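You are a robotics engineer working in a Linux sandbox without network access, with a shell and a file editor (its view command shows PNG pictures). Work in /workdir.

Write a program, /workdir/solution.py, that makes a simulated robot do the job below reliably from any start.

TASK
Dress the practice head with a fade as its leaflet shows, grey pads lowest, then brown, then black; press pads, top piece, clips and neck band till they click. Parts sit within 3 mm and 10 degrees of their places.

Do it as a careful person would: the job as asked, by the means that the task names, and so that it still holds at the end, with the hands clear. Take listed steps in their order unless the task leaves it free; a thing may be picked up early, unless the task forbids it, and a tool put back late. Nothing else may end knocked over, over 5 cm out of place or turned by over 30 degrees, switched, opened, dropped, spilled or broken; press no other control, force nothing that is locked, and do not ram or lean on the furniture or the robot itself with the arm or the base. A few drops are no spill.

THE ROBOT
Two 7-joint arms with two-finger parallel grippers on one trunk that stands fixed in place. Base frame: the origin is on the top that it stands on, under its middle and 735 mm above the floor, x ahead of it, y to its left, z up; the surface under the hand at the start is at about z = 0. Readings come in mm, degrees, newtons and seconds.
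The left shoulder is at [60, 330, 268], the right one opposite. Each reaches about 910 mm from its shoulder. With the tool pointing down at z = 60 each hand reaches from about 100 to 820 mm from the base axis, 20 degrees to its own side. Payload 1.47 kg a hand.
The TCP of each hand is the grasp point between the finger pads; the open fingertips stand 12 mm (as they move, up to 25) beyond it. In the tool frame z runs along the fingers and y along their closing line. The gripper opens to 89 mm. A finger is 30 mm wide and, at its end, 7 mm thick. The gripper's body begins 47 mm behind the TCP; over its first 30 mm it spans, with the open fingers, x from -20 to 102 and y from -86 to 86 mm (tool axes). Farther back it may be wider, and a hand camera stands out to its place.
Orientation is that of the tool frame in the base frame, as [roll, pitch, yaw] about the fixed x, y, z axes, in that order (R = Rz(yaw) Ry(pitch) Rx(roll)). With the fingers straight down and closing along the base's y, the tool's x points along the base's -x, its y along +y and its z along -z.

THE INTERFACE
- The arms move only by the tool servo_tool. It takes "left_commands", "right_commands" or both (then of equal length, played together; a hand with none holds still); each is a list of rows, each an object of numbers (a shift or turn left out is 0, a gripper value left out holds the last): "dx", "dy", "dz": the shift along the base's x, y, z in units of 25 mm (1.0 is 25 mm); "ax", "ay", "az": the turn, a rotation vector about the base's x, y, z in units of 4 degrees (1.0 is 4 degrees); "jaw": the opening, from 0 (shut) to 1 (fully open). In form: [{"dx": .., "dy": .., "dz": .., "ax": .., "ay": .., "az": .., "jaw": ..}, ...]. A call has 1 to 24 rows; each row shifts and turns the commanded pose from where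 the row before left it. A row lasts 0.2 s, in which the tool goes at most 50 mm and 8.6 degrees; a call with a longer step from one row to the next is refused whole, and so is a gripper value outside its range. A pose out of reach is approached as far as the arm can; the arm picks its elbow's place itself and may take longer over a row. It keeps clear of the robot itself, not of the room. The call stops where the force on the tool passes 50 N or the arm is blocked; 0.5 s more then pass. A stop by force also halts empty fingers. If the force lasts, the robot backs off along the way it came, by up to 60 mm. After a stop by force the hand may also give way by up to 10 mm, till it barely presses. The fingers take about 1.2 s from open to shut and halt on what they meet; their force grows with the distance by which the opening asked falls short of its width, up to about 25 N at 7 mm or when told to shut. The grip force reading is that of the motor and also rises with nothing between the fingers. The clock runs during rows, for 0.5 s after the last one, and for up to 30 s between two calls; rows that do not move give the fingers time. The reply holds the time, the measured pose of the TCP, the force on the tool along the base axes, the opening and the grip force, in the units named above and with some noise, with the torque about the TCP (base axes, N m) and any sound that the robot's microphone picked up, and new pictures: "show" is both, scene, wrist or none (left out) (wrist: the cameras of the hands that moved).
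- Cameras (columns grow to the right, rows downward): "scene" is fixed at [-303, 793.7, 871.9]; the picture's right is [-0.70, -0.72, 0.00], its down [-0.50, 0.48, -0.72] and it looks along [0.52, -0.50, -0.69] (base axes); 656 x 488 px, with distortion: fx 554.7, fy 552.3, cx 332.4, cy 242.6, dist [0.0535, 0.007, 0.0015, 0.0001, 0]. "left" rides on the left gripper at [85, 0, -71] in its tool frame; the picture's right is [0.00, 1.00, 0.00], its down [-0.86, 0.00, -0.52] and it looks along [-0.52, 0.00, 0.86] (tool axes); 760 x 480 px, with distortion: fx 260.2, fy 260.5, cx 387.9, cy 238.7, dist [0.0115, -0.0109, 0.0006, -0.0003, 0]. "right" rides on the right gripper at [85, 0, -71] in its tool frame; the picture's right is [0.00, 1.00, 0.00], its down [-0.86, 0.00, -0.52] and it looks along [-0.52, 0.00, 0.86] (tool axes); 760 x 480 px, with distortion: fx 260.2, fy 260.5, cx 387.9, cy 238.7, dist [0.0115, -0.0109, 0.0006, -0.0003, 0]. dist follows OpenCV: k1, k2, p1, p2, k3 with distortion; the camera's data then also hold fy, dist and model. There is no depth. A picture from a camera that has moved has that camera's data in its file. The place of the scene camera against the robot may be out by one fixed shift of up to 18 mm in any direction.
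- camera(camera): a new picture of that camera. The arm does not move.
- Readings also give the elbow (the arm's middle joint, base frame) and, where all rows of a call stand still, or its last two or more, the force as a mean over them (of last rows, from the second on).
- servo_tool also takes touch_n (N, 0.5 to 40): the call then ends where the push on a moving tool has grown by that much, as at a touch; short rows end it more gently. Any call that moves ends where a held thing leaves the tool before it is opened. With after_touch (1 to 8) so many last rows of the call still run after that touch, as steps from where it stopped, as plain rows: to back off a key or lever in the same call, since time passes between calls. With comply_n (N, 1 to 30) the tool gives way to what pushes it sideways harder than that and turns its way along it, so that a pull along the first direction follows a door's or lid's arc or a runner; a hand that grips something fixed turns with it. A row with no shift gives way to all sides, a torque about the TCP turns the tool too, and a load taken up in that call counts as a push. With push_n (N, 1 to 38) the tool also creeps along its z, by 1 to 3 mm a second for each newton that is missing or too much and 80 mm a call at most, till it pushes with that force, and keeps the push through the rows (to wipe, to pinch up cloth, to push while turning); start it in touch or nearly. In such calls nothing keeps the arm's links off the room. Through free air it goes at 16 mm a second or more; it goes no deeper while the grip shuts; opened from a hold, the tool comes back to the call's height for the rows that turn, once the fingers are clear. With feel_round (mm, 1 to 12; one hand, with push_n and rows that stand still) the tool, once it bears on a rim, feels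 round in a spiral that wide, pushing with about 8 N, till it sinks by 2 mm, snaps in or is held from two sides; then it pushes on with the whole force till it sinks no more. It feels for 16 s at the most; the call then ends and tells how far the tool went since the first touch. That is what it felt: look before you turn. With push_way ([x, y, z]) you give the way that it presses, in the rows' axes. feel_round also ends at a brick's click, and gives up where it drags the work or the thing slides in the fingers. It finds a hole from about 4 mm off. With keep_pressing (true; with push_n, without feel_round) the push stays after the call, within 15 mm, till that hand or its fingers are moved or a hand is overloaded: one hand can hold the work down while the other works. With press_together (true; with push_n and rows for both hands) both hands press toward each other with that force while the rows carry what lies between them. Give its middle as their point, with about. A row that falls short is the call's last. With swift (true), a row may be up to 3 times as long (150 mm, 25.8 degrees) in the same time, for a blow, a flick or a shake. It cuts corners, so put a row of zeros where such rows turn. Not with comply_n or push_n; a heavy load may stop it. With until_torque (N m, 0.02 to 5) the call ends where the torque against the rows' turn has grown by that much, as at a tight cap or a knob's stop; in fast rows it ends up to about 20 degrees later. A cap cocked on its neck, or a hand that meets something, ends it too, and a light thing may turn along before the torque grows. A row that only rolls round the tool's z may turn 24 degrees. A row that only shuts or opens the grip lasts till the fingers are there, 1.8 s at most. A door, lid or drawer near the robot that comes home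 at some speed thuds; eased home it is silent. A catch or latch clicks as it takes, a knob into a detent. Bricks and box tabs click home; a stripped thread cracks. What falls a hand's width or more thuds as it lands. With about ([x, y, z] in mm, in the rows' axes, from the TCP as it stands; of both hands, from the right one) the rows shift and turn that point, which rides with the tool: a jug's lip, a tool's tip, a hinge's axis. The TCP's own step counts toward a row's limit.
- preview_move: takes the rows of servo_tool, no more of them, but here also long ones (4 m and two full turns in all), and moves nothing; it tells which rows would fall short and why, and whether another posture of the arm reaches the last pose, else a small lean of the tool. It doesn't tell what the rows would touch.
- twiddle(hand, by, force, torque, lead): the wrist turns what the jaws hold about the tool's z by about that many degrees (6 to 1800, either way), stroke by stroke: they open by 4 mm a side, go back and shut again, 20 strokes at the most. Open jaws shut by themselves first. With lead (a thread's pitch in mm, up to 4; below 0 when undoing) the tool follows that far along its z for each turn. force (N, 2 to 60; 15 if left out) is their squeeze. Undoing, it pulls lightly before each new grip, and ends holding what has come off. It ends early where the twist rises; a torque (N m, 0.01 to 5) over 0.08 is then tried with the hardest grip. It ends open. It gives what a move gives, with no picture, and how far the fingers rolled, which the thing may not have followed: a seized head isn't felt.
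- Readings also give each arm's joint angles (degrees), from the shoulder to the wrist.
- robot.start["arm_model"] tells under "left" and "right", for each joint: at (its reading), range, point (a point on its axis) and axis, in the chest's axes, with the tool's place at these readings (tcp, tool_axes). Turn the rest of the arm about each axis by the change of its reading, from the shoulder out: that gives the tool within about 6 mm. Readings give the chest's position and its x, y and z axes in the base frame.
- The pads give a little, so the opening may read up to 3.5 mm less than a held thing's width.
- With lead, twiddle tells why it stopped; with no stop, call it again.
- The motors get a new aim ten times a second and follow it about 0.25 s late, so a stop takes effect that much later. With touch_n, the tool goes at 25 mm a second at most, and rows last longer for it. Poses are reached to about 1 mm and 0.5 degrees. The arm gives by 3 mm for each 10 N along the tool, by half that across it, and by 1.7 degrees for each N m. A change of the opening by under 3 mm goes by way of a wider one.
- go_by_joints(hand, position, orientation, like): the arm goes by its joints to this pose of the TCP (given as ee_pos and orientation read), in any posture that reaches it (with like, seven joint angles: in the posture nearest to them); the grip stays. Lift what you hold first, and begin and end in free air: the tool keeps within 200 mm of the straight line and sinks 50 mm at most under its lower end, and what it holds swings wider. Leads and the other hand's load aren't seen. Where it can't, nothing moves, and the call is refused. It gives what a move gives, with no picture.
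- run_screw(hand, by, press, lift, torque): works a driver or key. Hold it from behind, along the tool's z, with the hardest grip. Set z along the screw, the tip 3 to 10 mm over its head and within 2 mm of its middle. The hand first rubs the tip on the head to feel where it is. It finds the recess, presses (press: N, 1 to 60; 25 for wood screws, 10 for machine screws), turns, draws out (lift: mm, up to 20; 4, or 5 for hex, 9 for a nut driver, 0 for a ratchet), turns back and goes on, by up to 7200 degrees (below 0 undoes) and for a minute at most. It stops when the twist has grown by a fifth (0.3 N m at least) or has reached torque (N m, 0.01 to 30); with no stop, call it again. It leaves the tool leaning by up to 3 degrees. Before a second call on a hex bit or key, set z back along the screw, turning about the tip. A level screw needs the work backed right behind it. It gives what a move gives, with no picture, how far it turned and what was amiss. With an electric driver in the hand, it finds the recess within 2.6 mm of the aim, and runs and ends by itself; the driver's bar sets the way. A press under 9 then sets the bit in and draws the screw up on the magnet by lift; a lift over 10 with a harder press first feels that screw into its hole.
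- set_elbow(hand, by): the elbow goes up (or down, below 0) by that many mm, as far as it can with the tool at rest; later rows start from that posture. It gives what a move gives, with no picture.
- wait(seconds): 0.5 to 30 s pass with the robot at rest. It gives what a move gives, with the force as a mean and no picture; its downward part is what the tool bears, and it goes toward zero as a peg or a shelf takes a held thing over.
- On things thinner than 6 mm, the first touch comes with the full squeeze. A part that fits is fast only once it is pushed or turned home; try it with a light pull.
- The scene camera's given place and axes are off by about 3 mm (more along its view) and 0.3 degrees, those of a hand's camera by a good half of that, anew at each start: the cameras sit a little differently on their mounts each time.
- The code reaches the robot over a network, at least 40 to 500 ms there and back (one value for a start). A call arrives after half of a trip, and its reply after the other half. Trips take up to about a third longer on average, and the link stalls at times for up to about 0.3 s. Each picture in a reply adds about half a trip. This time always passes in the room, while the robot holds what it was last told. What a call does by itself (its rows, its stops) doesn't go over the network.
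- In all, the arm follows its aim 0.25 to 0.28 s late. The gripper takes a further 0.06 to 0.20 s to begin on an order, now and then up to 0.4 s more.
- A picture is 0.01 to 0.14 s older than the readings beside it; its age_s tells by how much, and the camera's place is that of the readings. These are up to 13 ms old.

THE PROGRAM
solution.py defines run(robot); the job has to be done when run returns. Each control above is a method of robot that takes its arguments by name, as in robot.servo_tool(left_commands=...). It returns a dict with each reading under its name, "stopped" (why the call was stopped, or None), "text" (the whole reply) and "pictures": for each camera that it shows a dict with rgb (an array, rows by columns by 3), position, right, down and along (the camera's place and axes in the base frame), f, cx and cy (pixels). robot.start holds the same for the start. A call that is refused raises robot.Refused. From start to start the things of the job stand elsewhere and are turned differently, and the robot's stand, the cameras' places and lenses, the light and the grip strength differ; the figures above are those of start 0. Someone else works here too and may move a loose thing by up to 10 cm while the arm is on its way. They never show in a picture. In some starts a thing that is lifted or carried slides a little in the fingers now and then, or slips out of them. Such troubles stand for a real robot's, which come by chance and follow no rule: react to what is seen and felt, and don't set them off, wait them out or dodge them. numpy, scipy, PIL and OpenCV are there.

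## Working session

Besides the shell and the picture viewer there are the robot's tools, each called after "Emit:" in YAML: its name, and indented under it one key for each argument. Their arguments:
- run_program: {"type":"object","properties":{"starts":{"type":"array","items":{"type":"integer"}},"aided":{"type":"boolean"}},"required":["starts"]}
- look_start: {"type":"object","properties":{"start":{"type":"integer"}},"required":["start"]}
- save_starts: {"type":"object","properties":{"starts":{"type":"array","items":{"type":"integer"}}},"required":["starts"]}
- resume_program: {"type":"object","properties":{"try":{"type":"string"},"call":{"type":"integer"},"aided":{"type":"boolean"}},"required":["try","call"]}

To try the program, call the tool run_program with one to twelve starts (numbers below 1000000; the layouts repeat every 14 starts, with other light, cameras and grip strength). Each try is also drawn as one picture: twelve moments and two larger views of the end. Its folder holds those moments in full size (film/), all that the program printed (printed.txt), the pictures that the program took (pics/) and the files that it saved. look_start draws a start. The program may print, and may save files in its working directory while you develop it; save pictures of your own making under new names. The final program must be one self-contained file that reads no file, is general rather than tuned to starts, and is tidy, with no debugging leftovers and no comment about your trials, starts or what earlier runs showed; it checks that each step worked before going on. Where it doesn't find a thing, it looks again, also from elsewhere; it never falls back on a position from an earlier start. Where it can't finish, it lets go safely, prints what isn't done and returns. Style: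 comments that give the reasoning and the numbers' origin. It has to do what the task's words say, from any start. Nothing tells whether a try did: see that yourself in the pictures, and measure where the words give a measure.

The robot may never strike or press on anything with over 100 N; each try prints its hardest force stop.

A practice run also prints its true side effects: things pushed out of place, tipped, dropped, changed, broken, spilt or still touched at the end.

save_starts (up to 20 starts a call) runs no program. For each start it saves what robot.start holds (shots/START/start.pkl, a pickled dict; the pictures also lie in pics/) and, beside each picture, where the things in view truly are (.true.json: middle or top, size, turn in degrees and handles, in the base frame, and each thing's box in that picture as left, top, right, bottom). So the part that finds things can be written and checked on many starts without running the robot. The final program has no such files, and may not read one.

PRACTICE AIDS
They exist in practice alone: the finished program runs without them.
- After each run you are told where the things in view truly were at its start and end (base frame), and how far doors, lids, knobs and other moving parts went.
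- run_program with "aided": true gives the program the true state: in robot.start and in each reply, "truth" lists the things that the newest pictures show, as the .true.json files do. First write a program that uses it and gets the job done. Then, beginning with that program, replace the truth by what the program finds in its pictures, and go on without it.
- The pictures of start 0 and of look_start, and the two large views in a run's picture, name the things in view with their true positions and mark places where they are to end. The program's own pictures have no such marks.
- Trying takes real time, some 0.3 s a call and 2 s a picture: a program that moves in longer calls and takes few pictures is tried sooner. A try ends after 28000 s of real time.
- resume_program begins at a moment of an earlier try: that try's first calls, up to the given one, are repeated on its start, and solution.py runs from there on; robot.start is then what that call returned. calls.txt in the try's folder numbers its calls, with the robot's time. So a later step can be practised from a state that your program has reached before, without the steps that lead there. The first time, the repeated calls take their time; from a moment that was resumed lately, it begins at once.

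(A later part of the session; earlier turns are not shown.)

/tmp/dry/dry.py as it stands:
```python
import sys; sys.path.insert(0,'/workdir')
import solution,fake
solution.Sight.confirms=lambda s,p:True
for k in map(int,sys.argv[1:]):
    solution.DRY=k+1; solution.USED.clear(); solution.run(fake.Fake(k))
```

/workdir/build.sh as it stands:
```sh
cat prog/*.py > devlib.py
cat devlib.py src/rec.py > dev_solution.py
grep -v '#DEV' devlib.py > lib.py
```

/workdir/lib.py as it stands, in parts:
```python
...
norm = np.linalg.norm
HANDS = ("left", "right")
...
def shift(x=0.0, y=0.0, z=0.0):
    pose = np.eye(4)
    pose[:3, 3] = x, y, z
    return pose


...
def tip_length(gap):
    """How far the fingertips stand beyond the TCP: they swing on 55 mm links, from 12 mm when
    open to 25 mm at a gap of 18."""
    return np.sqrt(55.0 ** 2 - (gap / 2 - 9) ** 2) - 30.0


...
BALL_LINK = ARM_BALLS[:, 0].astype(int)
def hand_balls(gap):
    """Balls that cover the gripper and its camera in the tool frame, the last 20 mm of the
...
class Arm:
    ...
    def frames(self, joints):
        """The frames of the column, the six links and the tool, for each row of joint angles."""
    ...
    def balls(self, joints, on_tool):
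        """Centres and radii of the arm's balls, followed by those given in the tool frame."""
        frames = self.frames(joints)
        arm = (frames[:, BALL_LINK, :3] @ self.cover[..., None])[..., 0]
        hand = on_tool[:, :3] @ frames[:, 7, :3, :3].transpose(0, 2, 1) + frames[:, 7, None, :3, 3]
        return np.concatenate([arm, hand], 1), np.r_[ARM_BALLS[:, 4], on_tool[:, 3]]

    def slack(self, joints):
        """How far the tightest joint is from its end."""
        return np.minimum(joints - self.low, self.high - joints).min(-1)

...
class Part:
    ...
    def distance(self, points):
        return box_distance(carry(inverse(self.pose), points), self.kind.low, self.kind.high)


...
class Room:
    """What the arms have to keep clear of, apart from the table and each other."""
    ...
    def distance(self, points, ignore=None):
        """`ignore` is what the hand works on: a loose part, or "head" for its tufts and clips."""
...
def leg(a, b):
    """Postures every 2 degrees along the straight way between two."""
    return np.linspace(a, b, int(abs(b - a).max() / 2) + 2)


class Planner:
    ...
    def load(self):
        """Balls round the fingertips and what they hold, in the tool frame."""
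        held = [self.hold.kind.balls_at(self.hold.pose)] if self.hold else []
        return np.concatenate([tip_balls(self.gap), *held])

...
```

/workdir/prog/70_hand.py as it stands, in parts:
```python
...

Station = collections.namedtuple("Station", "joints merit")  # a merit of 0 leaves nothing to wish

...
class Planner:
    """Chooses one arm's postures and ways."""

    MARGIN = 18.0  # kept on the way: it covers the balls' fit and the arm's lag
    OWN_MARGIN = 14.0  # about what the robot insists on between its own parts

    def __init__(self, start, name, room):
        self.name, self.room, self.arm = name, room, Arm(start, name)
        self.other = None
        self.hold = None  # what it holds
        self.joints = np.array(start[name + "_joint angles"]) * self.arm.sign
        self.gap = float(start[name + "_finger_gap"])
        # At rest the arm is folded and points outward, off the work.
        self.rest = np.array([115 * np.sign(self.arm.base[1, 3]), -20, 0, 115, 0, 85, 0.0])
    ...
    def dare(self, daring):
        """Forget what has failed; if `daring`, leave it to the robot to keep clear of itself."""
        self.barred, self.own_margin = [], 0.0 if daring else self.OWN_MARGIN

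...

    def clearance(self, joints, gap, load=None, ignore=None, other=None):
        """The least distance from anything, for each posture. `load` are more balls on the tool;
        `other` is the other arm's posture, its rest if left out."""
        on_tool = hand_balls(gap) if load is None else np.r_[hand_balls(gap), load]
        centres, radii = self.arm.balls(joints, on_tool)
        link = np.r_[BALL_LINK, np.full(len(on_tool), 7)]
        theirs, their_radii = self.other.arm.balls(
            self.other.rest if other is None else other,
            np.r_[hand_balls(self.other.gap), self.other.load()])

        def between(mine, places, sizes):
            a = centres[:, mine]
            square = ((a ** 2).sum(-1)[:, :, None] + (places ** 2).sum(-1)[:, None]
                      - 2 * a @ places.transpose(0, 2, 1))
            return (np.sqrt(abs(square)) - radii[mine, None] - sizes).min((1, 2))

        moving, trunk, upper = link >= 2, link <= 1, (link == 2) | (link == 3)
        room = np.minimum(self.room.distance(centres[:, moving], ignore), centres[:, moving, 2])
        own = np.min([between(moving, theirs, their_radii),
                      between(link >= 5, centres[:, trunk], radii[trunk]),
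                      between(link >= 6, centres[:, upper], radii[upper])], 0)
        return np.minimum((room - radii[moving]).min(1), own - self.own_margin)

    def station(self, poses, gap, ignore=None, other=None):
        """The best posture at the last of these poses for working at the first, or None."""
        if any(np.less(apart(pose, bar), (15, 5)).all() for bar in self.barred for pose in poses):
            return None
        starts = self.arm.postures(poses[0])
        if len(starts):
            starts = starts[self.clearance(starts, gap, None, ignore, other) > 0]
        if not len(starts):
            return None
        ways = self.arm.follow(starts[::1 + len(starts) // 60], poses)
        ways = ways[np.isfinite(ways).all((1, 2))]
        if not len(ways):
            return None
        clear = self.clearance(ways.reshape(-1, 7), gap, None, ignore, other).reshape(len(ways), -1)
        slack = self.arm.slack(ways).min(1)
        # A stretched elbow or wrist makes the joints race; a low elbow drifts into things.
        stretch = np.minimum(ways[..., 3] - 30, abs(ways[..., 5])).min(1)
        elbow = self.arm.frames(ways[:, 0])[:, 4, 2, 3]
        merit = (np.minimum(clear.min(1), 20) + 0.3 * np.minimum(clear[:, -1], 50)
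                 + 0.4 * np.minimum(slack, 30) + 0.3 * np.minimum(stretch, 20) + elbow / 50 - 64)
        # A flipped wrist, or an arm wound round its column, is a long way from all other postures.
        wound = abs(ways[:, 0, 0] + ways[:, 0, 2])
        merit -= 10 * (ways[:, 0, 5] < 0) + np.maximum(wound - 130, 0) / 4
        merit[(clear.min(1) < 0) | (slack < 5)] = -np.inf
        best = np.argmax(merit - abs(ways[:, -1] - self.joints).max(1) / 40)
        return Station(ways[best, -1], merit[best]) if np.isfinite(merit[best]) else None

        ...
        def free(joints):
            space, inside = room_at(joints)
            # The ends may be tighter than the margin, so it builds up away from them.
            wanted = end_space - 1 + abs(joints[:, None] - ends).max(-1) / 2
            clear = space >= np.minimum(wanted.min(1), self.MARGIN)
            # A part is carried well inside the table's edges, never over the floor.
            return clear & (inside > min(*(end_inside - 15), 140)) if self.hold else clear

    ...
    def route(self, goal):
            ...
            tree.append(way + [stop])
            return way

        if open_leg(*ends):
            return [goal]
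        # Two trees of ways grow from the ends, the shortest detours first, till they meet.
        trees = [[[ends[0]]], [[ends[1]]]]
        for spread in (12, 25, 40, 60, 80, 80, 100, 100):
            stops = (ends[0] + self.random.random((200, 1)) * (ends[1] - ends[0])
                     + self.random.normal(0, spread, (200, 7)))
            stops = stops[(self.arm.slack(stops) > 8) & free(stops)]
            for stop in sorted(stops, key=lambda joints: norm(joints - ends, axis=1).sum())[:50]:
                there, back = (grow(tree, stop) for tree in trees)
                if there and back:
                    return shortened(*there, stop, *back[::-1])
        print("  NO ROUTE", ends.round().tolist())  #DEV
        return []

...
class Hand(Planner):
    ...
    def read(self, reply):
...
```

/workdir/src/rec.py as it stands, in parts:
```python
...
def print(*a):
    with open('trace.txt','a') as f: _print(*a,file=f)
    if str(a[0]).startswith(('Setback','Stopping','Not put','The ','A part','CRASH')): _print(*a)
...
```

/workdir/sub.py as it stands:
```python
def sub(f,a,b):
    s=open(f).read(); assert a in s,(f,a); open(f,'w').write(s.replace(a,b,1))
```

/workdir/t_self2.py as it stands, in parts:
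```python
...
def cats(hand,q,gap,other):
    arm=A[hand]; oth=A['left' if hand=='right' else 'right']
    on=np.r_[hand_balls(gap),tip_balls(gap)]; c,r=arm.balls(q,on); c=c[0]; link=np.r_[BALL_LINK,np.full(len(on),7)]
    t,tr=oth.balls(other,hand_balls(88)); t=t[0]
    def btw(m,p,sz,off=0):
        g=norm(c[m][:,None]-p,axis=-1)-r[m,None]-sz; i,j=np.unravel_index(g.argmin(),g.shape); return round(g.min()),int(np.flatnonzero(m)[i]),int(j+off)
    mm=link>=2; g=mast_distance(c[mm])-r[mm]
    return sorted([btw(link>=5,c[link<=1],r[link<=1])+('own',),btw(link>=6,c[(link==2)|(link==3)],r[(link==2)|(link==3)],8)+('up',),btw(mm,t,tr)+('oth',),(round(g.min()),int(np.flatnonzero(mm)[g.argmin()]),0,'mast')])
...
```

```bash
cd /workdir && cat > t_goes.py <<'EOF'
from t_self2 import *
import sys
rows=[]
for f in sys.argv[1:]:
  for g in pickle.load(open(f+'/goes.pkl','rb'))[0]:
    arm=A[g['hand']]; L=leg(g['a'],g['b']); F=arm.frames(L); t=F[:,7,:3,3]
    bow=norm(t-np.linspace(t[0],t[-1],len(t)),axis=1).max(); sink=t[[0,-1],2].min()-t[:,2].min()
    cs=min(cats(g['hand'],q,g['gap'],g['other'])[0] for q in L[::max(1,len(L)//15)].tolist()+[L[-1].tolist()] for q in [np.array(q)])
    res='REF' if g['got'] is None else 'ok' if abs(g['got']-g['b']).max()<6 else 'DIFF'
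    rows.append((res,bow,sink,cs,abs(g['b']-g['a']).max(),arm.slack(g['b']),g))
print({k:sum(r[0]==k for r in rows) for k in('ok','REF','DIFF')})
ok=[r for r in rows if r[0]=='ok']
for n,f in (('bow',lambda r:r[1]),('sink',lambda r:r[2]),('self',lambda r:r[3][0]),('len',lambda r:r[4]),('slack',lambda r:r[5]),('q4',lambda r:r[6]['b'][3]),('|q6|',lambda r:abs(r[6]['b'][5])),('dev',lambda r:abs(r[6]['got']-r[6]['b']).max())): print(n,np.percentile([f(r) for r in ok],[0,2,10,50,90,98,100]).round(1))
last=None
for r in rows:
    g=r[6]
    if r[0]!='ok' and (r[3][0]>25 or r[0]=='DIFF'): print(r[0],g['n'],g['hand'][0],'bow %.0f sink %.0f'%r[1:3],r[3],'len %.0f slack %.0f'%r[4:6],g['a'].round().astype(int),g['b'].round().astype(int),'' if g['got'] is None else g['got'].round().astype(int))
EOF
python t_goes.py runs/019_start2
```

```text
{'ok': 314, 'REF': 33, 'DIFF': 22}
bow [  0.    1.2   5.2  33.  104.4 149.7 163.8]
sink [ 0.   0.   0.   0.   1.1 12.4 33. ]
self [  4.   13.   22.   56.5 194.  220.  249. ]
len [  1.1  11.8  20.4  42.   87.2 117.3 203.5]
slack [ 5.9  8.7 14.7 37.4 67.9 81.2 89.4]
q4 [ 19.   70.6 101.4 138.8 165.  171.4 175.1]
|q6| [  0.2   3.1  18.3  52.8  84.9 107.2 122.1]
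dev [0.1 0.2 0.4 1.6 4.2 5.4 5.9]
DIFF 20 r bow 30 sink 0 (162, 30, 14, 'oth') len 82 slack 69 [ 48  19   8  72  -5  94 -24] [ -18   -2   73   97    2   84 -106] [  -1   -1   56   96    1   84 -105]
DIFF 25 l bow 53 sink 0 (207, 32, 8, 'up') len 58 slack 48 [111 -20   3 115   1  85  -1] [103   4 -50 133  17  77 -59] [ 92   3 -39 132  16  77 -59]
DIFF 43 l bow 63 sink 0 (227, 27, 7, 'own') len 38 slack 33 [ -92    0   49  124 -107   30  116] [-108  -25   77  126 -142   -8   93] [-107  -25   75  127 -136   -8   87]
DIFF 60 l bow 82 sink 0 (93, 39, 13, 'oth') len 60 slack 32 [ -30  -12  -41  125  110   40 -125] [ -23   -1   18  119   65   28 -143] [ -15   -1   10  119   64   28 -143]
DIFF 119 l bow 35 sink 0 (82, 49, 10, 'oth') len 43 slack 66 [-43  -5  23 123 -54  47   8] [-82  -1  23 115 -56  53 -34] [-59  -1   0 115 -57  53 -34]
DIFF 134 l bow 6 sink 0 (23, 30, 0, 'mast') len 33 slack 26 [ -80  -17   -8  152 -150    3  -78] [ -97  -10    9  155 -149  -12 -112] [ -92  -10    7  154 -157  -12 -101]
DIFF 137 l bow 62 sink 1 (21, 30, 0, 'mast') len 74 slack 41 [-120  -19   25  165 -165  -34 -144] [-117   -5   38  140  -92   22  -77] [-109   -5   30  140  -92   23  -78]
DIFF 154 l bow 12 sink 0 (43, 52, 0, 'mast') len 36 slack 28 [-37  11 -10 137  62 -34   3] [-36   7   0 153  97 -49   9] [-30   7  -7 154  97 -49  10]
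DIFF 160 l bow 97 sink 4 (78, 32, 7, 'own') len 62 slack 54 [ -44   29  116  155  142  -45 -118] [-58  16  69 127 111 -10 -57] [-56  17  68 125 117 -11 -63]
DIFF 177 l bow 55 sink 0 (34, 42, 3, 'own') len 49 slack 19 [ 116    8 -147  167  144  -34  -38] [  89   33 -156  155   95    8  -25] [  83   35 -151  155   94   12  -22]
DIFF 199 l bow 23 sink 9 (27, 44, 0, 'mast') len 91 slack 45 [-52  31 -12 106 -37  75 -40] [-103   -1   24  136    6   60   51] [-95  -1  16 136   6  60  52]
DIFF 202 l bow 50 sink 0 (28, 33, 0, 'mast') len 71 slack 33 [-134  -39   71  159   35   57  124] [-86   3   0 148  19  82 134] [-93   4   7 148  19  82 135]
DIFF 206 l bow 84 sink 0 (32, 36, 0, 'mast') len 66 slack 31 [ 15  41 -79 144  23  83 143] [  46   60 -108  114  -43  121  144] [  53   37 -102  111  -51  137  159]
DIFF 267 r bow 64 sink 0 (154, 22, 7, 'own') len 29 slack 42 [ 12 -51 -16 148 -15  57  20] [ 29 -74   2 131  -2  38  49] [ 98 -44   6  99 106 -82 -80]
DIFF 268 r bow 79 sink 0 (113, 24, 0, 'mast') len 118 slack 52 [ 98 -44   6  99 106 -82 -80] [ 72  -6 -12 103 123  36  30] [154 -32 -69  97 119  10   5]
DIFF 286 r bow 51 sink 19 (80, 22, 7, 'own') len 75 slack 32 [ 65 -18  -5 166  -3  32  79] [  2   4 -13 149   9  77   4] [ 11   4 -22 149   9  77   3]
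DIFF 301 r bow 89 sink 0 (34, 47, 10, 'oth') len 68 slack 47 [ 32   8  56 137  51  10  63] [ 78 -51 -12 134  11   9  34] [ 64 -50  -2 131  44  14   9]
DIFF 305 r bow 30 sink 0 (46, 30, 0, 'mast') len 48 slack 24 [148 -18 -69 144 -69  17 -89] [ 151    0  -89  137 -117  -20  -68] [ 143    0  -81  138 -113  -20  -72]
REF 327 r bow 4 sink 0 (27, 30, 0, 'mast') len 40 slack 11 [-35  66 103 158 -64  69 -50] [-51  85 113 170 -67  89 -10] 
REF 329 r bow 1 sink 0 (38, 30, 0, 'mast') len 21 slack 11 [-44  75 108 165 -65  78 -30] [-51  85 113 170 -67  89 -10] 
REF 331 r bow 0 sink 0 (42, 30, 0, 'mast') len 11 slack 11 [-48  79 111 168 -66  82 -21] [-51  85 113 170 -67  89 -10] 
REF 332 r bow 0 sink 0 (42, 30, 0, 'mast') len 11 slack 11 [-48  79 111 168 -66  82 -21] [-51  85 113 170 -67  89 -10] 
REF 333 r bow 0 sink 0 (42, 30, 0, 'mast') len 5 slack 12 [-48  79 111 168 -66  82 -21] [-50  82 112 169 -66  86 -15] 
REF 334 r bow 0 sink 0 (42, 30, 0, 'mast') len 3 slack 12 [-48  79 111 168 -66  82 -21] [-49  81 111 169 -66  84 -18] 
REF 335 r bow 0 sink 0 (42, 30, 0, 'mast') len 1 slack 13 [-48  79 111 168 -66  82 -21] [-49  80 111 168 -66  83 -19] 
REF 336 r bow 0 sink 0 (42, 30, 0, 'mast') len 11 slack 11 [-48  79 111 168 -66  82 -21] [-51  85 113 170 -67  89 -10] 
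REF 337 r bow 0 sink 0 (42, 30, 0, 'mast') len 5 slack 12 [-48  79 111 168 -66  82 -21] [-50  82 112 169 -66  86 -15] 
REF 338 r bow 0 sink 0 (42, 30, 0, 'mast') len 3 slack 12 [-48  79 111 168 -66  82 -21] [-49  81 111 169 -66  84 -18] 
REF 339 r bow 0 sink 0 (42, 30, 0, 'mast') len 1 slack 13 [-48  79 111 168 -66  82 -21] [-49  80 111 168 -66  83 -19] 
REF 340 r bow 0 sink 0 (42, 30, 0, 'mast') len 11 slack 11 [-48  79 111 168 -66  82 -21] [-51  85 113 170 -67  89 -10] 
REF 341 r bow 0 sink 0 (42, 30, 0, 'mast') len 5 slack 12 [-48  79 111 168 -66  82 -21] [-50  82 112 169 -66  86 -15] 
REF 342 r bow 0 sink 0 (42, 30, 0, 'mast') len 3 slack 12 [-48  79 111 168 -66  82 -21] [-49  81 111 169 -66  84 -18] 
REF 343 r bow 0 sink 0 (42, 30, 0, 'mast') len 1 slack 13 [-48  79 111 168 -66  82 -21] [-49  80 111 168 -66  83 -19] 
DIFF 364 r bow 75 sink 0 (112, 26, 7, 'own') len 40 slack 32 [ 56 -54 -51 154 112 -13 -93] [ 90 -77 -34 149  94  17 -53] [ 36 -53 -15 152 108  65 -42]
DIFF 373 r bow 13 sink 0 (51, 28, 8, 'up') len 23 slack 17 [  61  -21    0  164 -156  -30  109] [  38  -16  -10  164 -154  -18  102] [  34  -16   -9  165 -150  -18   96]
REF 383 r bow 1 sink 0 (40, 37, 0, 'mast') len 9 slack 8 [-38  71 120 167 -57  78 156] [-37  80 117 173 -62  83 158] 
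REF 384 r bow 1 sink 0 (40, 37, 0, 'mast') len 9 slack 8 [-38  71 120 167 -57  78 156] [-37  80 117 173 -62  83 158] 
REF 385 r bow 0 sink 0 (40, 37, 0, 'mast') len 5 slack 11 [-38  71 120 167 -57  78 156] [-38  75 118 170 -60  81 157] 
REF 387 r bow 0 sink 0 (42, 37, 0, 'mast') len 4 slack 11 [-39  71 120 169 -57  78 156] [-38  75 118 170 -60  81 157] 
REF 388 r bow 0 sink 0 (42, 37, 0, 'mast') len 2 slack 11 [-39  71 120 169 -57  78 156] [-38  73 119 170 -59  79 156] 
REF 389 r bow 1 sink 0 (42, 37, 0, 'mast') len 9 slack 8 [-39  71 120 169 -57  78 156] [-37  80 117 173 -62  83 158] 
REF 390 r bow 0 sink 0 (42, 37, 0, 'mast') len 4 slack 10 [-39  71 120 169 -57  78 156] [-38  76 118 171 -60  80 157] 
REF 391 r bow 0 sink 0 (42, 37, 0, 'mast') len 2 slack 11 [-39  71 120 169 -57  78 156] [-38  73 119 170 -59  79 156] 
REF 393 r bow 0 sink 0 (43, 37, 0, 'mast') len 2 slack 11 [-39  71 120 169 -58  78 156] [-38  73 119 170 -59  79 156] 
REF 394 r bow 1 sink 0 (43, 37, 0, 'mast') len 9 slack 8 [-39  71 120 169 -58  78 156] [-37  80 117 173 -62  83 158] 
REF 395 r bow 0 sink 0 (43, 37, 0, 'mast') len 4 slack 10 [-39  71 120 169 -58  78 156] [-38  76 118 171 -60  80 157] 
REF 396 r bow 0 sink 0 (43, 37, 0, 'mast') len 2 slack 11 [-39  71 120 169 -58  78 156] [-38  74 119 170 -59  79 156] 
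REF 397 r bow 0 sink 0 (43, 37, 0, 'mast') len 1 slack 11 [-39  71 120 169 -58  78 156] [-39  72 120 170 -58  78 156] 
DIFF 407 r bow 71 sink 6 (205, 8, 0, 'mast') len 71 slack 28 [  9  16   9  63  52 112  87] [ 36  25  10  25 -20  74  79] [ 40  21   0  34 -12  70  78]
DIFF 441 r bow 23 sink 0 (30, 46, 0, 'mast') len 139 slack 48 [ 124  -32  -71  159  -23   72 -151] [101   0 -24 133  45  40 -12] [109   0 -32 134  45  40 -11]
REF 447 r bow 65 sink 0 (231, 8, 0, 'mast') len 28 slack 50 [ 69 -37 -33  74  61  38  98] [ 68 -64 -53  47  53  48 110] 
```

```bash
cd /workdir && cat > t_goes2.py <<'EOF'
from t_self2 import *
G=pickle.load(open('runs/019_start2/goes.pkl','rb'))[0]
def feat(h,q):
    F=A[h].frames(np.array(q,float))[0]; s=[1,1 if h=='left' else -1,1]
    return 'elbow %s wrist %s tool %s z %s'%(*[(F[k,:3,3]*s).round().astype(int) for k in(4,5,7)],(F[7,:3,2]*s).round(1))
ok=[(g['hand'],g['got']) for g in G if g['got'] is not None]
for f in glob.glob('runs/01[568]_*/log.pkl'):
    for P in pickle.load(open(f,'rb')): ok+=[(P['hand'],P['joints'][P['hand']=='right'])]
Q=np.array([q for h,q in ok]); print(len(Q),Q.min(0).round(),Q.max(0).round(),A['left'].low,A['left'].high)
E=np.array([A[h].frames(q)[0,4,:3,3] for h,q in ok])
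for i in np.argsort(E[:,0])[:24:2]: print('ok',ok[i][0][0],ok[i][1].round().astype(int),feat(*ok[i]))
for h,q in [('left',[46,60,-108,114,-43,121,144]),('right',[29,-74,2,131,-2,38,49]),('right',[72,-6,-12,103,123,36,30]),('right',[90,-77,-34,149,94,17,-53]),('right',[68,-64,-53,47,53,48,110]),('left',[10.2,-54.1,-55.6,107.2,66,84.9,-33.2]),('right',[-49,80,111,168,-66,83,-19]),('right',[63,-15,23,149,90,-20,-108]),('right',[34,-49,47,159,125,-15,-6]),('right',[-17,-12,91,148,48,20,-58]),('right',[39,13,-42,97,15,97,55]),('right',[-116,20,91,128,-36,116,11])]: print('BAD',h[0],q,feat(h,q))
EOF
python t_goes2.py
```

```text
1478 [-154.  -90. -164.   14. -165.  -82. -167.] [154. 103. 152. 176. 165. 137. 163.] [-175. -116. -175.   -3. -175.  -95. -175.] [175. 118. 175. 181. 175. 178. 175.]
ok l [-12 -72 -18 135 -19  60 -99] elbow [-202  368  405] wrist [ 38 225 618] tool [260 119 539] z [ 0.7 -0.4 -0.6]
ok r [ -25  -79    8  170   51   88 -122] elbow [-190  207  374] wrist [130 333 445] tool [272 214 265] z [ 0.3 -0.6 -0.7]
ok l [ -2 -62 -19 163 -45  57  99] elbow [-177  319  448] wrist [168 252 451] tool [322 156 267] z [ 0.3 -0.4 -0.8]
ok l [ 19 -66 -25 164 -66  74 -60] elbow [-168  228  430] wrist [180 274 444] tool [322 154 265] z [ 0.3 -0.6 -0.7]
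ok r [ 12 -61   2 168  44  52  74] elbow [-166  375  457] wrist [176 299 432] tool [322 165 266] z [ 0.3 -0.6 -0.7]
ok l [-17 -54 -42 165 -36  78   5] elbow [-155  360  471] wrist [121 160 387] tool [142 153 130] z [-0.2  0.1 -1. ]
ok l [ -5 -53 -26 164 -52  45 100] elbow [-147  324  482] wrist [182 222 417] tool [336 127 232] z [ 0.3 -0.4 -0.8]
ok r [ -21  -57    1  163   45   75 -130] elbow [-144  251  470] wrist [184 375 452] tool [323 264 264] z [ 0.3 -0.6 -0.7]
ok l [-19 -49 -50 171 -43  68   5] elbow [-143  357  484] wrist [111 164 337] tool [134 157  80] z [-0.2  0.1 -1. ]
ok r [  1 -52  25 174  25  72   4] elbow [-142  312  486] wrist [181 258 359] tool [190 252 101] z [-0.3 -0.  -1. ]
ok r [  30  -52   48  166   21   58 -101] elbow [-141  399  476] wrist [ 71 142 368] tool [186 120 137] z [ 0.3  0.2 -0.9]
ok l [  16  -51  -78  141  -17   93 -149] elbow [-138  221  462] wrist [131  16 369] tool [182 162 163] z [-0.   0.7 -0.7]
BAD l [46, 60, -108, 114, -43, 121, 144] elbow [266 472 429] wrist [424 163 486] tool [168 154 521] z [-1.   0.3  0.1]
BAD r [29, -74, 2, 131, -2, 38, 49] elbow [-175  458  399] wrist [ 34 330 651] tool [255 206 705] z [ 0.9 -0.5 -0.1]
BAD r [72, -6, -12, 103, 123, 36, 30] elbow [ 76 314 565] wrist [252  12 599] tool [ 315 -238  616] z [-0.  -1.   0.2]
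BAD r [90, -77, -34, 149, 94, 17, -53] elbow [ 89 606 376] wrist [225 313 515] tool [300  73 573] z [ 0.  -0.9  0.4]
BAD r [68, -64, -53, 47, 53, 48, 110] elbow [  5 577 425] wrist [ 73 830 659] tool [179 861 893] z [ 0.4 -0.2  0.9]
BAD l [10.2, -54.1, -55.6, 107.2, 66, 84.9, -33.2] elbow [-149  248  464] wrist [ 38 -12 608] tool [248  98 712] z [0.7 0.7 0.3]
BAD r [-49, 80, 111, 168, -66, 83, -19] elbow [284 513 337] wrist [175 179 334] tool [129 111  89] z [-0. -0. -1.]
BAD r [63, -15, 23, 149, 90, -20, -108] elbow [ 28 347 564] wrist [ 72  53 376] tool [253 -78 247] z [ 0.5 -0.6 -0.6]
BAD r [34, -49, 47, 159, 125, -15, -6] elbow [-126  409  487] wrist [ 50 118 396] tool [283  50 308] z [ 0.8 -0.5 -0.4]
BAD r [-17, -12, 91, 148, 48, 20, -58] elbow [ 16 262 554] wrist [134  39 310] tool [205 -74  88] z [ 0.  -0.3 -1. ]
BAD r [39, 13, -42, 97, 15, 97, 55] elbow [163 292 545] wrist [513 309 521] tool [486 281 265] z [-0.4 -0.1 -0.9]
BAD r [-116, 20, 91, 128, -36, 116, 11] elbow [ 63 442 544] wrist [374 531 405] tool [191 549 223] z [-0.9  0.  -0.5]
```

```bash
cd /workdir && python - <<'EOF'
from sub import sub
f='prog/70_hand.py'
s=open(f).read()
a=s.index('        on_tool = hand_balls(gap) if load is None'); b=s.index('    def station(')
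s=s[:a]+'''        fingers = [(0, side * gap / 2, tip_length(gap) - 10, 18) for side in (-1, 1)]
        on_tool = np.r_[hand_balls(gap), np.reshape(load, (-1, 4)), fingers]
        centres, radii = self.arm.balls(joints, on_tool)
        link = np.r_[BALL_LINK, np.full(len(on_tool) - 2, 7), 8, 8]
        theirs, their_radii = self.other.arm.balls(
            self.other.rest if other is None else other,
            np.r_[hand_balls(self.other.gap), self.other.load()])

        def between(mine, places, sizes):
            a = centres[:, mine]
            square = ((a ** 2).sum(-1)[:, :, None] + (places ** 2).sum(-1)[:, None]
                      - 2 * a @ places.transpose(0, 2, 1))
            return (np.sqrt(abs(square)) - radii[mine, None] - sizes).min((1, 2))

        moving, upper = (2 <= link) & (link <= 7), (link == 2) | (link == 3)
        room = np.minimum(self.room.distance(centres[:, moving], ignore), centres[:, moving, 2])
        return np.min([
            (room - radii[moving]).min(1), between(link >= 6, centres[:, upper], radii[upper]),
            between(moving, theirs, their_radii) - 10 - self.own_margin,
            between(link >= 4, KEEP_OUT[None, :, :3], KEEP_OUT[:, 3]) - self.own_margin], 0)

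'''+s[b:]
open(f,'w').write(s)
sub(f,'def clearance(self, joints, gap, load=None,','def clearance(self, joints, gap, load=(),')
s=open(f).read().replace('gap, None, ignore, other)','gap, (), ignore, other)'); open(f,'w').write(s)
sub(f,'''    OWN_MARGIN = 14.0  # about what the robot insists on between its own parts
''','''    OWN_MARGIN = 8.0  # by this much the robot's idea of its own size may differ from ours
''')
sub(f,'0.0 if daring else self.OWN_MARGIN','self.OWN_MARGIN * (-0.5 if daring else 1)')
sub(f,'''Station = collections''','''# The robot stops by itself before a hand, its fingertips taken as 18 mm balls, enters these balls
# round its columns (sounded out with preview_move).
KEEP_OUT = np.array([(60, y, z, radius) for y in (-330, 330)
                     for z, radius in ((65, 78), (164, 68), (255, 69))], float)

Station = collections''')
sub(f,'''            stops = (ends[0] + self.random.random((200, 1)) * (ends[1] - ends[0])
                     + self.random.normal(0, spread, (200, 7)))
            stops = stops[(self.arm.slack(stops) > 8) & free(stops)]
''','''            stops = (ends[0] + self.random.random((3000, 1)) * (ends[1] - ends[0])
                     + self.random.normal(0, spread, (3000, 7)))
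            # For a pose high up or pointing upward, the robot may choose a posture of its own.
            tools = self.arm.frames(stops)[:, 7]
            plain = (tools[:, 2, 2] < -0.3) & (tools[:, 2, 3] < 500) & (stops[:, 3] < 165)
            stops = np.r_[stops[plain & (self.arm.slack(stops) > 8)][:200], [self.rest]]
            stops = stops[free(stops)]
''')
EOF
sh build.sh; cat > t_self7.py <<'EOF'
from dev import *
s=pickle.load(open('shots/2/start.pkl','rb')); room=Room(); room.leaflet=shift(3000); H=[Planner(s,n,room) for n in HANDS]; H[0].other,H[1].other=H[1],H[0]
D=[d for d in pickle.load(open('selfD.pkl','rb')) if 'meet' in d['why'] and d['tool'][2,3]>5]
c=np.array([H[d['hand']=='right'].clearance(d['q'],d['gap'],other=d['other'])[0] for d in D]); print(np.percentile(c,[0,5,25,50,75,90,95,100]).round(1))
G=pickle.load(open('runs/019_start2/goes.pkl','rb'))[0]
for r in (0,1):
    c=np.array([H[g['hand']=='right'].clearance(leg(g['a'],g['b']),g['gap'],other=g['other']).min() for g in G if (g['got'] is None)==r]); print(r,np.sort(c)[:36].round())
for h,q in [('right',[120,19,-33,117,-1,42,63]),('right',[109,17,-23,117,0,43,58]),('right',[65,18,26,116,-26,46,-100]),('left',[73,63,-127,171,34,81,-41]),('right',[-12,-85,80,105,60,102,103]),('right',[22,-35,40,45,3,110,23])]: print(H[h=='right'].clearance(np.array(q,float),70))
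EOF
python t_self7.py
```

```text
[-36.8 -23.5 -12.9  -8.6  -3.7   0.9   3.4  16.8]
0 [ 2.  2.  4.  4.  4.  4.  4.  6.  7.  7.  8. 10. 10. 11. 12. 12. 13. 13. 13. 14. 15. 15. 15. 15. 16. 16. 16. 16. 16. 16. 16. 16. 16. 17. 17. 17.]
1 [ 21.  22.  22.  22.  22.  22.  22.  22.  27.  32.  33.  36.  36.  36.  36.  36.  37.  37.  37.  38.  38.  39.  40.  42.  42.  42.  42.  42.  42.  42.  42.  42. 177.]
[-14.8]
[-9.69]
[-13.73]
[32.17]
[27.5]
[-35.34]
```

```bash
cd /workdir && cat > t_self8.py <<'EOF'
from t_self2 import *
G=pickle.load(open('runs/019_start2/goes.pkl','rb'))[0]
ok=[(g['hand'],g['got']) for g in G if g['got'] is not None]
for f in glob.glob('runs/01[568]_*/log.pkl'):
    for P in pickle.load(open(f,'rb')): ok+=[(P['hand'],P['joints'][P['hand']=='right'])]
def M(h,q):
    c,r=A[h].balls(np.array(q,float),hand_balls(60)); c=c[0]; return norm(c[19:30,None]-c[5:15],axis=-1)-r[19:30,None]-r[5:15]
K=np.array([M(*o) for o in ok]); lo=np.percentile(K,0.3,axis=0)
np.set_printoptions(precision=0)
print(lo)
for h,q in [('left',[73,63,-127,171,34,81,-41]),('right',[-49,80,111,168,-66,83,-19]),('right',[-39,72,120,170,-58,78,156])]: print(M(h,q)-lo)
Q=np.array([q for h,q in ok]); print(Q[Q[:,3]>166][::3])
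EOF
python t_self8.py
```

```text
[[216. 178. 137. 127.  85.  48.  64.  46.  43.  37.]
 [187. 147. 104.  90.  54.  27.  51.  49.  62.  70.]
 [162. 118.  74.  57.  31.  21.  52.  68.  94. 111.]
 [132.  83.  44.  23.  13.  22.  53.  82. 118. 143.]
 [106.  69.  38.   9.  15.  42.  81. 117. 157. 184.]
 [ 98.  74.  56.  30.  54.  88. 120. 160. 203. 232.]
 [102.  69.  50.  39.  62.  93. 117. 157. 199. 229.]
 [103.  79.  56.  24.  42.  72. 102. 138. 176. 202.]
 [ 96.  74.  41.  27.  39.  64.  84. 118. 155. 178.]
 [ 77.  56.  33.  33.  58.  84. 100. 137. 173. 198.]
 [ 65.  46.  32.  49.  71. 104. 112. 151. 191. 220.]]
[[ 10.   4.  18.  -1.  -1.  -2.   9.   8.   6.   3.]
 [ 10.   5.  22.  -1.  -1.  -2.  11.   9.   6.   3.]
 [ 10.   8.  28.  -1.  -1.  -2.  13.  10.   7.   3.]
 [  7.  12.  32.  -2.  -5.  -5.  16.  11.   8.   5.]
 [ 18.  12.  24.  -1.  -0.  -0.   5.   4.   2.   1.]
 [ 44.  25.  26.   7.   5.   5.  11.   8.   6.   4.]
 [ 56.  54.  68.  14.   8.   8.  35.  29.  24.  19.]
 [ 57.  48.  67.  41.  50.  55.  72.  74.  75.  75.]
 [ 90.  81. 107.  73.  91. 104. 126. 131. 135. 139.]
 [ 73.  67.  91.  42.  54.  71.  97. 103. 110. 116.]
 [ 55.  53.  76.  11.  32.  45.  78.  85.  91.  95.]]
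[[-10.  -4.  26.   0.  -1.  -3.  15.  13.  10.   5.]
 [ -7.  -1.  33.   1.  -1.  -3.  19.  16.  11.   6.]
 [ -3.   6.  41.   2.  -1.  -3.  22.  17.  12.   6.]
 [  4.  20.  57.  10.   4.   2.  33.  25.  18.  12.]
 [ 13.  16.  44.   0.  -2.  -3.  16.  11.   8.   5.]
 [ 35.  21.  32.  -8. -10.  -7.  10.   7.   5.   3.]
 [ 74.  76.  95.  33.  22.  18.  52.  42.  34.  25.]
 [ 71.  65.  87.  51.  56.  59.  83.  83.  81.  79.]
 [ 97.  88. 118.  70.  87. 100. 130. 134. 136. 139.]
 [ 91.  87. 115.  51.  59.  74. 109. 113. 117. 120.]
 [ 85.  86. 114.  32.  45.  55.  98. 100. 103. 104.]]
[[  0.  -1.  21.  -1.  -2.  -3.  11.  10.   7.   4.]
 [  2.   1.  26.  -1.  -2.  -4.  14.  12.   8.   4.]
 [  4.   6.  33.  -1.  -3.  -4.  16.  12.   8.   4.]
 [  7.  17.  44.   3.  -2.  -2.  25.  19.  13.   9.]
 [ 14.  11.  31.  -5.  -5.  -4.   9.   6.   4.   2.]
 [ 34.  17.  23.  -7.  -7.  -5.   6.   5.   3.   2.]
 [ 69.  68.  82.  25.  17.  15.  45.  36.  30.  23.]
 [ 68.  59.  77.  47.  54.  58.  78.  78.  78.  77.]
 [ 96.  84. 110.  70.  88. 101. 126. 131. 134. 138.]
 [ 87.  81. 105.  48.  59.  75. 105. 110. 116. 120.]
 [ 80.  78. 102.  27.  43.  55.  94.  98. 102. 105.]]
[[  81.   43. -138.  174.   50.   60. -143.]
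 [ -74.  -45.  -14.  175.  -18.   64.  163.]
 [  18.  -38.  -45.  166.  -18.   68. -148.]
 [  82.   71. -157.  172.   25.   73.    2.]
 [  63.   69. -133.  168.   58.   52.   71.]
 [   7.  -42.   19.  173.   14.   63.   -7.]
 [ -48.   79.  111.  168.  -66.   82.  -21.]
 [ -38.   71.  120.  167.  -57.   78.  156.]
 [  20.  -32.   43.  167.   30.   57.   -5.]
 [ -20.  -78.   19.  174.   62.   80. -122.]
 [  46.  -55.   34.  168.  154.  -25.   14.]
 [ -22.  -47.   35.  170.   31.   54.  -16.]
 [ -10.  -45.   14.  172.   -4.   69.  142.]
 [   0.  -40.  -33.  166.  -14.   71. -154.]
 [ -14.  -46.    7.  174.   23.   69. -142.]
 [ -34.  -46.   21.  173.   12.   66.  -21.]
 [  31.  -44.  -51.  167.  -45.   64.  -10.]
 [ -41.   24.  138.  174.  -55.   50.  -22.]
 [  -5.  -40.  -37.  171.  -31.   48.   94.]
 [ -19.  -49.  -50.  171.  -43.   68.    5.]
 [  77.   55. -150.  171.   89.   59.  133.]
 [   9.  -61.    4.  167.   46.   54.   72.]
 [ -38.  -34.   -5.  175.   -4.   39.   95.]
 [  14.  -32.  -23.  168.  -50.   41.   97.]
 [ -89.  -40.   -2.  168. -159.  -35.  128.]
 [ -16.  -54.    7.  167.   53.   65. -132.]
 [  -3.  -42.  -38.  171.  -45.   55.  129.]
 [-118.   48.  128.  169.  -44.   56.  136.]
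 [ -36.  -12.  -23.  169.   56.   95.  -20.]
 [ -52.  -55.  -26.  176.  -21.   73.   12.]
 [  46.  -55.   33.  168.  155.  -25.   13.]
 [  12.  -61.    2.  168.   44.   52.   74.]
 [ -69.  -39.    6.  168.   71.   40.  -38.]]
```

```bash
cd /workdir && python - <<'EOF'
from sub import sub
f='prog/70_hand.py'
sub(f,'''        return np.min([
            (room - radii[moving]).min(1), between(link >= 6, centres[:, upper], radii[upper]),
            between(moving, theirs, their_radii) - 10 - self.own_margin,
            between(link >= 4, KEEP_OUT[None, :, :3], KEEP_OUT[:, 3]) - self.own_margin], 0)
''','''        own = np.min([between(moving, theirs, their_radii) - 10,
                      between(link >= 4, KEEP_OUT[None, :, :3], KEEP_OUT[:, 3]),
                      between(link == 5, centres[:, link == 2], radii[link == 2]) - 7], 0)
        return np.min([(room - radii[moving]).min(1), own - self.own_margin,
                       between(link >= 6, centres[:, upper], radii[upper])], 0)
''')
EOF
sh build.sh; python t_self7.py; cat t_map.py; export OMP_NUM_THREADS=1; (python dry.py 0 0 0 1 2 3 4 5 6 > /tmp/a.txt 2>&1 &  python dry.py 0 0 7 8 9 10 11 12 13 > /tmp/b.txt 2>&1; wait); cat /tmp/a.txt /tmp/b.txt; grep -h "RELAY" /tmp/dry/t{4,8,10,12,13}.txt | awk 'NR%2==0'
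```

```text
[-53.5 -28.5 -13.7  -9.3  -4.2   0.6   3.4  16.8]
0 [-11. -11.  -9.  -8.  -6.  -4.  -3.  -2.   2.   2.   2.   3.   4.   4.   4.   4.   4.   6.   7.   7.   8.   8.   8.   9.  10.  10.  10.  10.  11.  11.  11.  12.  12.  12.  12.  13.]
1 [-29. -29. -29. -29. -29. -29. -29. -18. -17. -17. -17. -17. -17. -17. -17. -17. -14. -14. -13. -12. -12. -11. -11. -11. -11. -10.  -9.  -9.  -9.  -7.  -7.  -7. 177.]
[-14.8]
[-9.69]
[-13.73]
[-7.52]
[27.5]
[-35.34]
from dev import *
import sys
k=int(sys.argv[1]); head,leaf,P=pickle.load(open('/tmp/dry/w%d.pkl'%k,'rb')); s=pickle.load(open(f'shots/{k%14}/start.pkl','rb'))
room=Room(); room.head,room.leaflet=head,leaf; room.parts=[Part(ALL[n],p) for n,p in P]; H=[Planner(s,n,room) for n in HANDS]; H[0].other,H[1].other=H[1],H[0]
g=Grid(head[:2,3]-[420,600],head[:2,3]+[350,600],1.5); im=np.full(g.shape+(3,),255,np.uint8)
for z,c in((200,225),(120,200),(5,120)): im[room.fixed_distance(g.at(z))<0]=c
im[norm(abs(g.xy)-[60,330],axis=-1)<66]=(255,200,200)
for p in room.parts:
    for q in p.pieces: cv2.fillConvexPoly(im,cv2.convexHull(((q[:,:2]-g.low)/1.5)[:,::-1].astype(np.int32)),(0,0,255) if p.kind.name==sys.argv[2] else (60,60,60))
    if p.kind.name==sys.argv[2]: print(kname(p.kind),p.place,carry(inverse(head),p.place),heading(p.pose))
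cv2.imwrite('v/a.jpg',im[::-1,::-1])
for p in room.parts:
  if p.kind.name==sys.argv[2]:
    for g in p.kind.grasps:
        tool=p.pose@g.tool; poses=line_of(tool,-tool[:3,2],LIFT)
        def sp(b,ps): return (room.distance(np.array([carry(q,b[:,:3]) for q in ps]),p)-b[:,3]).min()
        a,b,c=sp(tip_balls(g.opening),poses),sp(p.kind.balls_at(inverse(g.tool)),poses[1:]),sp(hand_balls(g.opening),poses)
        if min(a,b,c)<-12: continue
        out=[]
        for h in H:
            Q=h.arm.postures(tool); out.append((len(Q),round(h.clearance(Q,g.opening,None,p).max()) if len(Q) else 0,bool(h.station(poses,g.opening,p))))
        print(g.width,g.yaw,g.lean,'tips %d part %d hand %d'%(a,b,c),out)
0 cpu 21 calls 301 pics 76 relays 1 The head is dressed.
1 cpu 19 calls 302 pics 82 relays 3 The head is dressed.
2 cpu 27 calls 321 pics 81 relays 2 The head is dressed.
3 cpu 18 calls 302 pics 77 relays 1 The head is dressed.
4 cpu 40 calls 400 pics 98 relays 4 Setback: the black pad didn't show clearly where it was expected. | The head is dressed.
5 cpu 48 calls 320 pics 78 relays 1 Setback: the grey pad didn't show clearly where it was expected. | The head is dressed.
6 cpu 25 calls 297 pics 73 relays 0 The head is dressed.
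7 cpu 22 calls 319 pics 80 relays 2 The head is dressed.
8 cpu 34 calls 356 pics 85 relays 3 The head is dressed.
9 cpu 36 calls 372 pics 90 relays 4 The head is dressed.
10 cpu 29 calls 328 pics 85 relays 3 The head is dressed.
11 cpu 28 calls 316 pics 81 relays 2 The head is dressed.
12 cpu 104 calls 266 pics 62 relays 0 Setback: the grey pad didn't show clearly where it was expected. | Stopping: dev.
13 cpu 28 calls 330 pics 81 relays 2 The head is dressed.
grey left RELAY w 43 lean 0 cost 0 merit -9 [544.14 -67.17   7.57] t 127.43329357955244 call 83
black right RELAY w 62 lean -12 cost 7 merit -17 [193.83 276.03  10.32] t 319.24754128985415 call 217
black left RELAY w 48.5 lean -24 cost 14 merit -19 [356.87  38.11  10.32] t 391.9535609323446 call 265
black right RELAY w 62 lean -24 cost 14 merit -36 [ 169.83 -377.98   10.32] t 532.0744241712691 call 356
brown right RELAY w 63 lean -24 cost 14 merit -23 [116.   213.     9.91] t 201.84016515386583 call 135
brown left RELAY w 47 lean 50 cost 30 merit -41 [358.    65.     9.91] t 268.563670175408 call 183
band left RELAY w 26 lean 50 cost 30 merit -46 [ 319.   -194.     28.27] t 558.6828709545932 call 387
grey left RELAY w 43 lean -24 cost 14 merit -33 [ 377.18 -198.12    7.57] t 88.96512018641366 call 64
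brown left RELAY w 47 lean -24 cost 14 merit -50 [ 147.   -253.      9.91] t 236.87325596761914 call 166
black left RELAY w 48.5 lean -12 cost 7 merit -20 [ 291.84 -194.94   10.32] t 384.1766874675097 call 272
grey right RELAY w 58 lean -36 cost 46 merit -74 [ 78.83 235.13   7.57] t 107.56534898015468 call 72
grey right RELAY w 58 lean -36 cost 46 merit -74 [ 78.83 235.13   7.57] t 209.58624247506665 call 131
grey right RELAY w 58 lean -36 cost 46 merit -74 [ 78.83 235.13   7.57] t 385.59506673200974 call 239
grey right RELAY w 58 lean -36 cost 46 merit -74 [ 78.83 235.13   7.57] t 510.73035327795697 call 318
brown right RELAY w 63 lean -12 cost 7 merit -25 [ 52.   204.     9.91] t 240.78571293950864 call 163
black left RELAY w 48.5 lean -24 cost 14 merit -20 [365.83 188.03  10.32] t 397.8506246028547 call 271
```

```bash
cd /workdir && cat t_like.py; python t_like.py 18.12:088 18.12:145 18.12:160; head -30 /tmp/dry/t12.txt | cut -c1-150
```

```text
from dev import *
import sys
ims=[]
for a in sys.argv[1:]:
    r,n=a.split(':'); v=list(views(r,'^'+n).values())[0]; room=room_of(v); S=Sight(v,room); L=S.likeness
    im=(255*(v.rgb[...,::-1]/255)**.6*(.7+.3*S.open[...,None])).astype(np.uint8).copy()
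    lk=sum(L[c][...,None]*np.array(x) for c,x in dict(grey=(200,200,200),brown=(20,80,160),black=(0,130,0),band=(255,0,0),orange=(0,165,255),pink=(200,0,255)).items())+40*S.open[...,None]+sum(L[c+' back'] for c in ROWS)[...,None]*np.array([120,120,0]); lk=lk.clip(0,255).astype(np.uint8)
    for p in room.parts:
        c,_=cv2.findContours(v.shadow(p.pieces,1),cv2.RETR_LIST,cv2.CHAIN_APPROX_NONE); cv2.drawContours(lk,c,-1,(0,0,255),1)
    ims.append(cv2.resize(np.vstack([im,lk]),None,fx=.5,fy=.5,interpolation=cv2.INTER_AREA) if 'pick' not in v.tag else np.vstack([im[70:370,200:580],lk[70:370,200:580]]))
h=max(i.shape[0] for i in ims); sheet([np.pad(i,((0,h-len(i)),(0,0),(0,0))) for i in ims],min(4,len(ims)))
right 4 [376. -56.   0.   0.   0.   0.] [0. 0. 0. 0. 0. 0.] 0.9
left 4 [376. -56.   0.   0.   0.   0.] [0. 0. 0. 0. 0. 0.] 0.9
head [376. -56.   0.   0.   0.   0.] leaflet [ 512. -298.    0.    0.    0.   -2.] parts 13
grey right direct w 43 lean 12 cost 7 merit -25 [209.07 111.21   7.57] t 36.57886974147612 call 22
  seen [209.07 111.21   7.57] -19 ov 0.80 fit 0.80 lead 0.80 moved 0 0  
grey right direct w 43 lean 12 cost 7 merit -17 [209.07 111.21   7.57] t 51.28424514318788 call 30
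grey left direct w 43 lean 0 cost 0 merit -18 [434.88 352.18   7.57] t 73.2707034201696 call 47
  seen [434.88 352.18   7.57] 32 ov 0.80 fit 0.80 lead 0.80 moved 0 0  
grey left direct w 43 lean 0 cost 0 merit -10 [434.88 352.18   7.57] t 84.38550287478193 call 54
grey right RELAY w 58 lean -36 cost 46 merit -74 [ 78.83 235.13   7.57] t 107.56534898015468 call 72
Setback: the grey pad didn't show clearly where it was expected.
grey right RELAY w 58 lean -36 cost 46 merit -74 [ 78.83 235.13   7.57] t 137.25395392409996 call 89
Setback: the grey pad didn't show clearly where it was expected.
grey right RELAY w 58 lean -36 cost 46 merit -74 [ 78.83 235.13   7.57] t 209.58624247506665 call 131
Setback: the grey pad didn't show clearly where it was expected.
grey right RELAY w 58 lean -36 cost 46 merit -74 [ 78.83 235.13   7.57] t 310.85242379831567 call 192
Setback: the grey pad didn't show clearly where it was expected.
grey right RELAY w 58 lean -36 cost 46 merit -74 [ 78.83 235.13   7.57] t 385.59506673200974 call 239
Setback: the grey pad didn't show clearly where it was expected.
grey right RELAY w 58 lean -36 cost 46 merit -74 [ 78.83 235.13   7.57] t 484.5609485978684 call 300
Setback: the grey pad didn't show clearly where it was expected.
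grey right RELAY w 58 lean -36 cost 46 merit -74 [ 78.83 235.13   7.57] t 510.73035327795697 call 318
Setback: the grey pad didn't show clearly where it was expected.
Stopping: dev.
Not put on: grey pad, brown pad, brown pad, brown pad, black pad, black pad, black pad, top piece, orange clip, pink clip, neck band.
```

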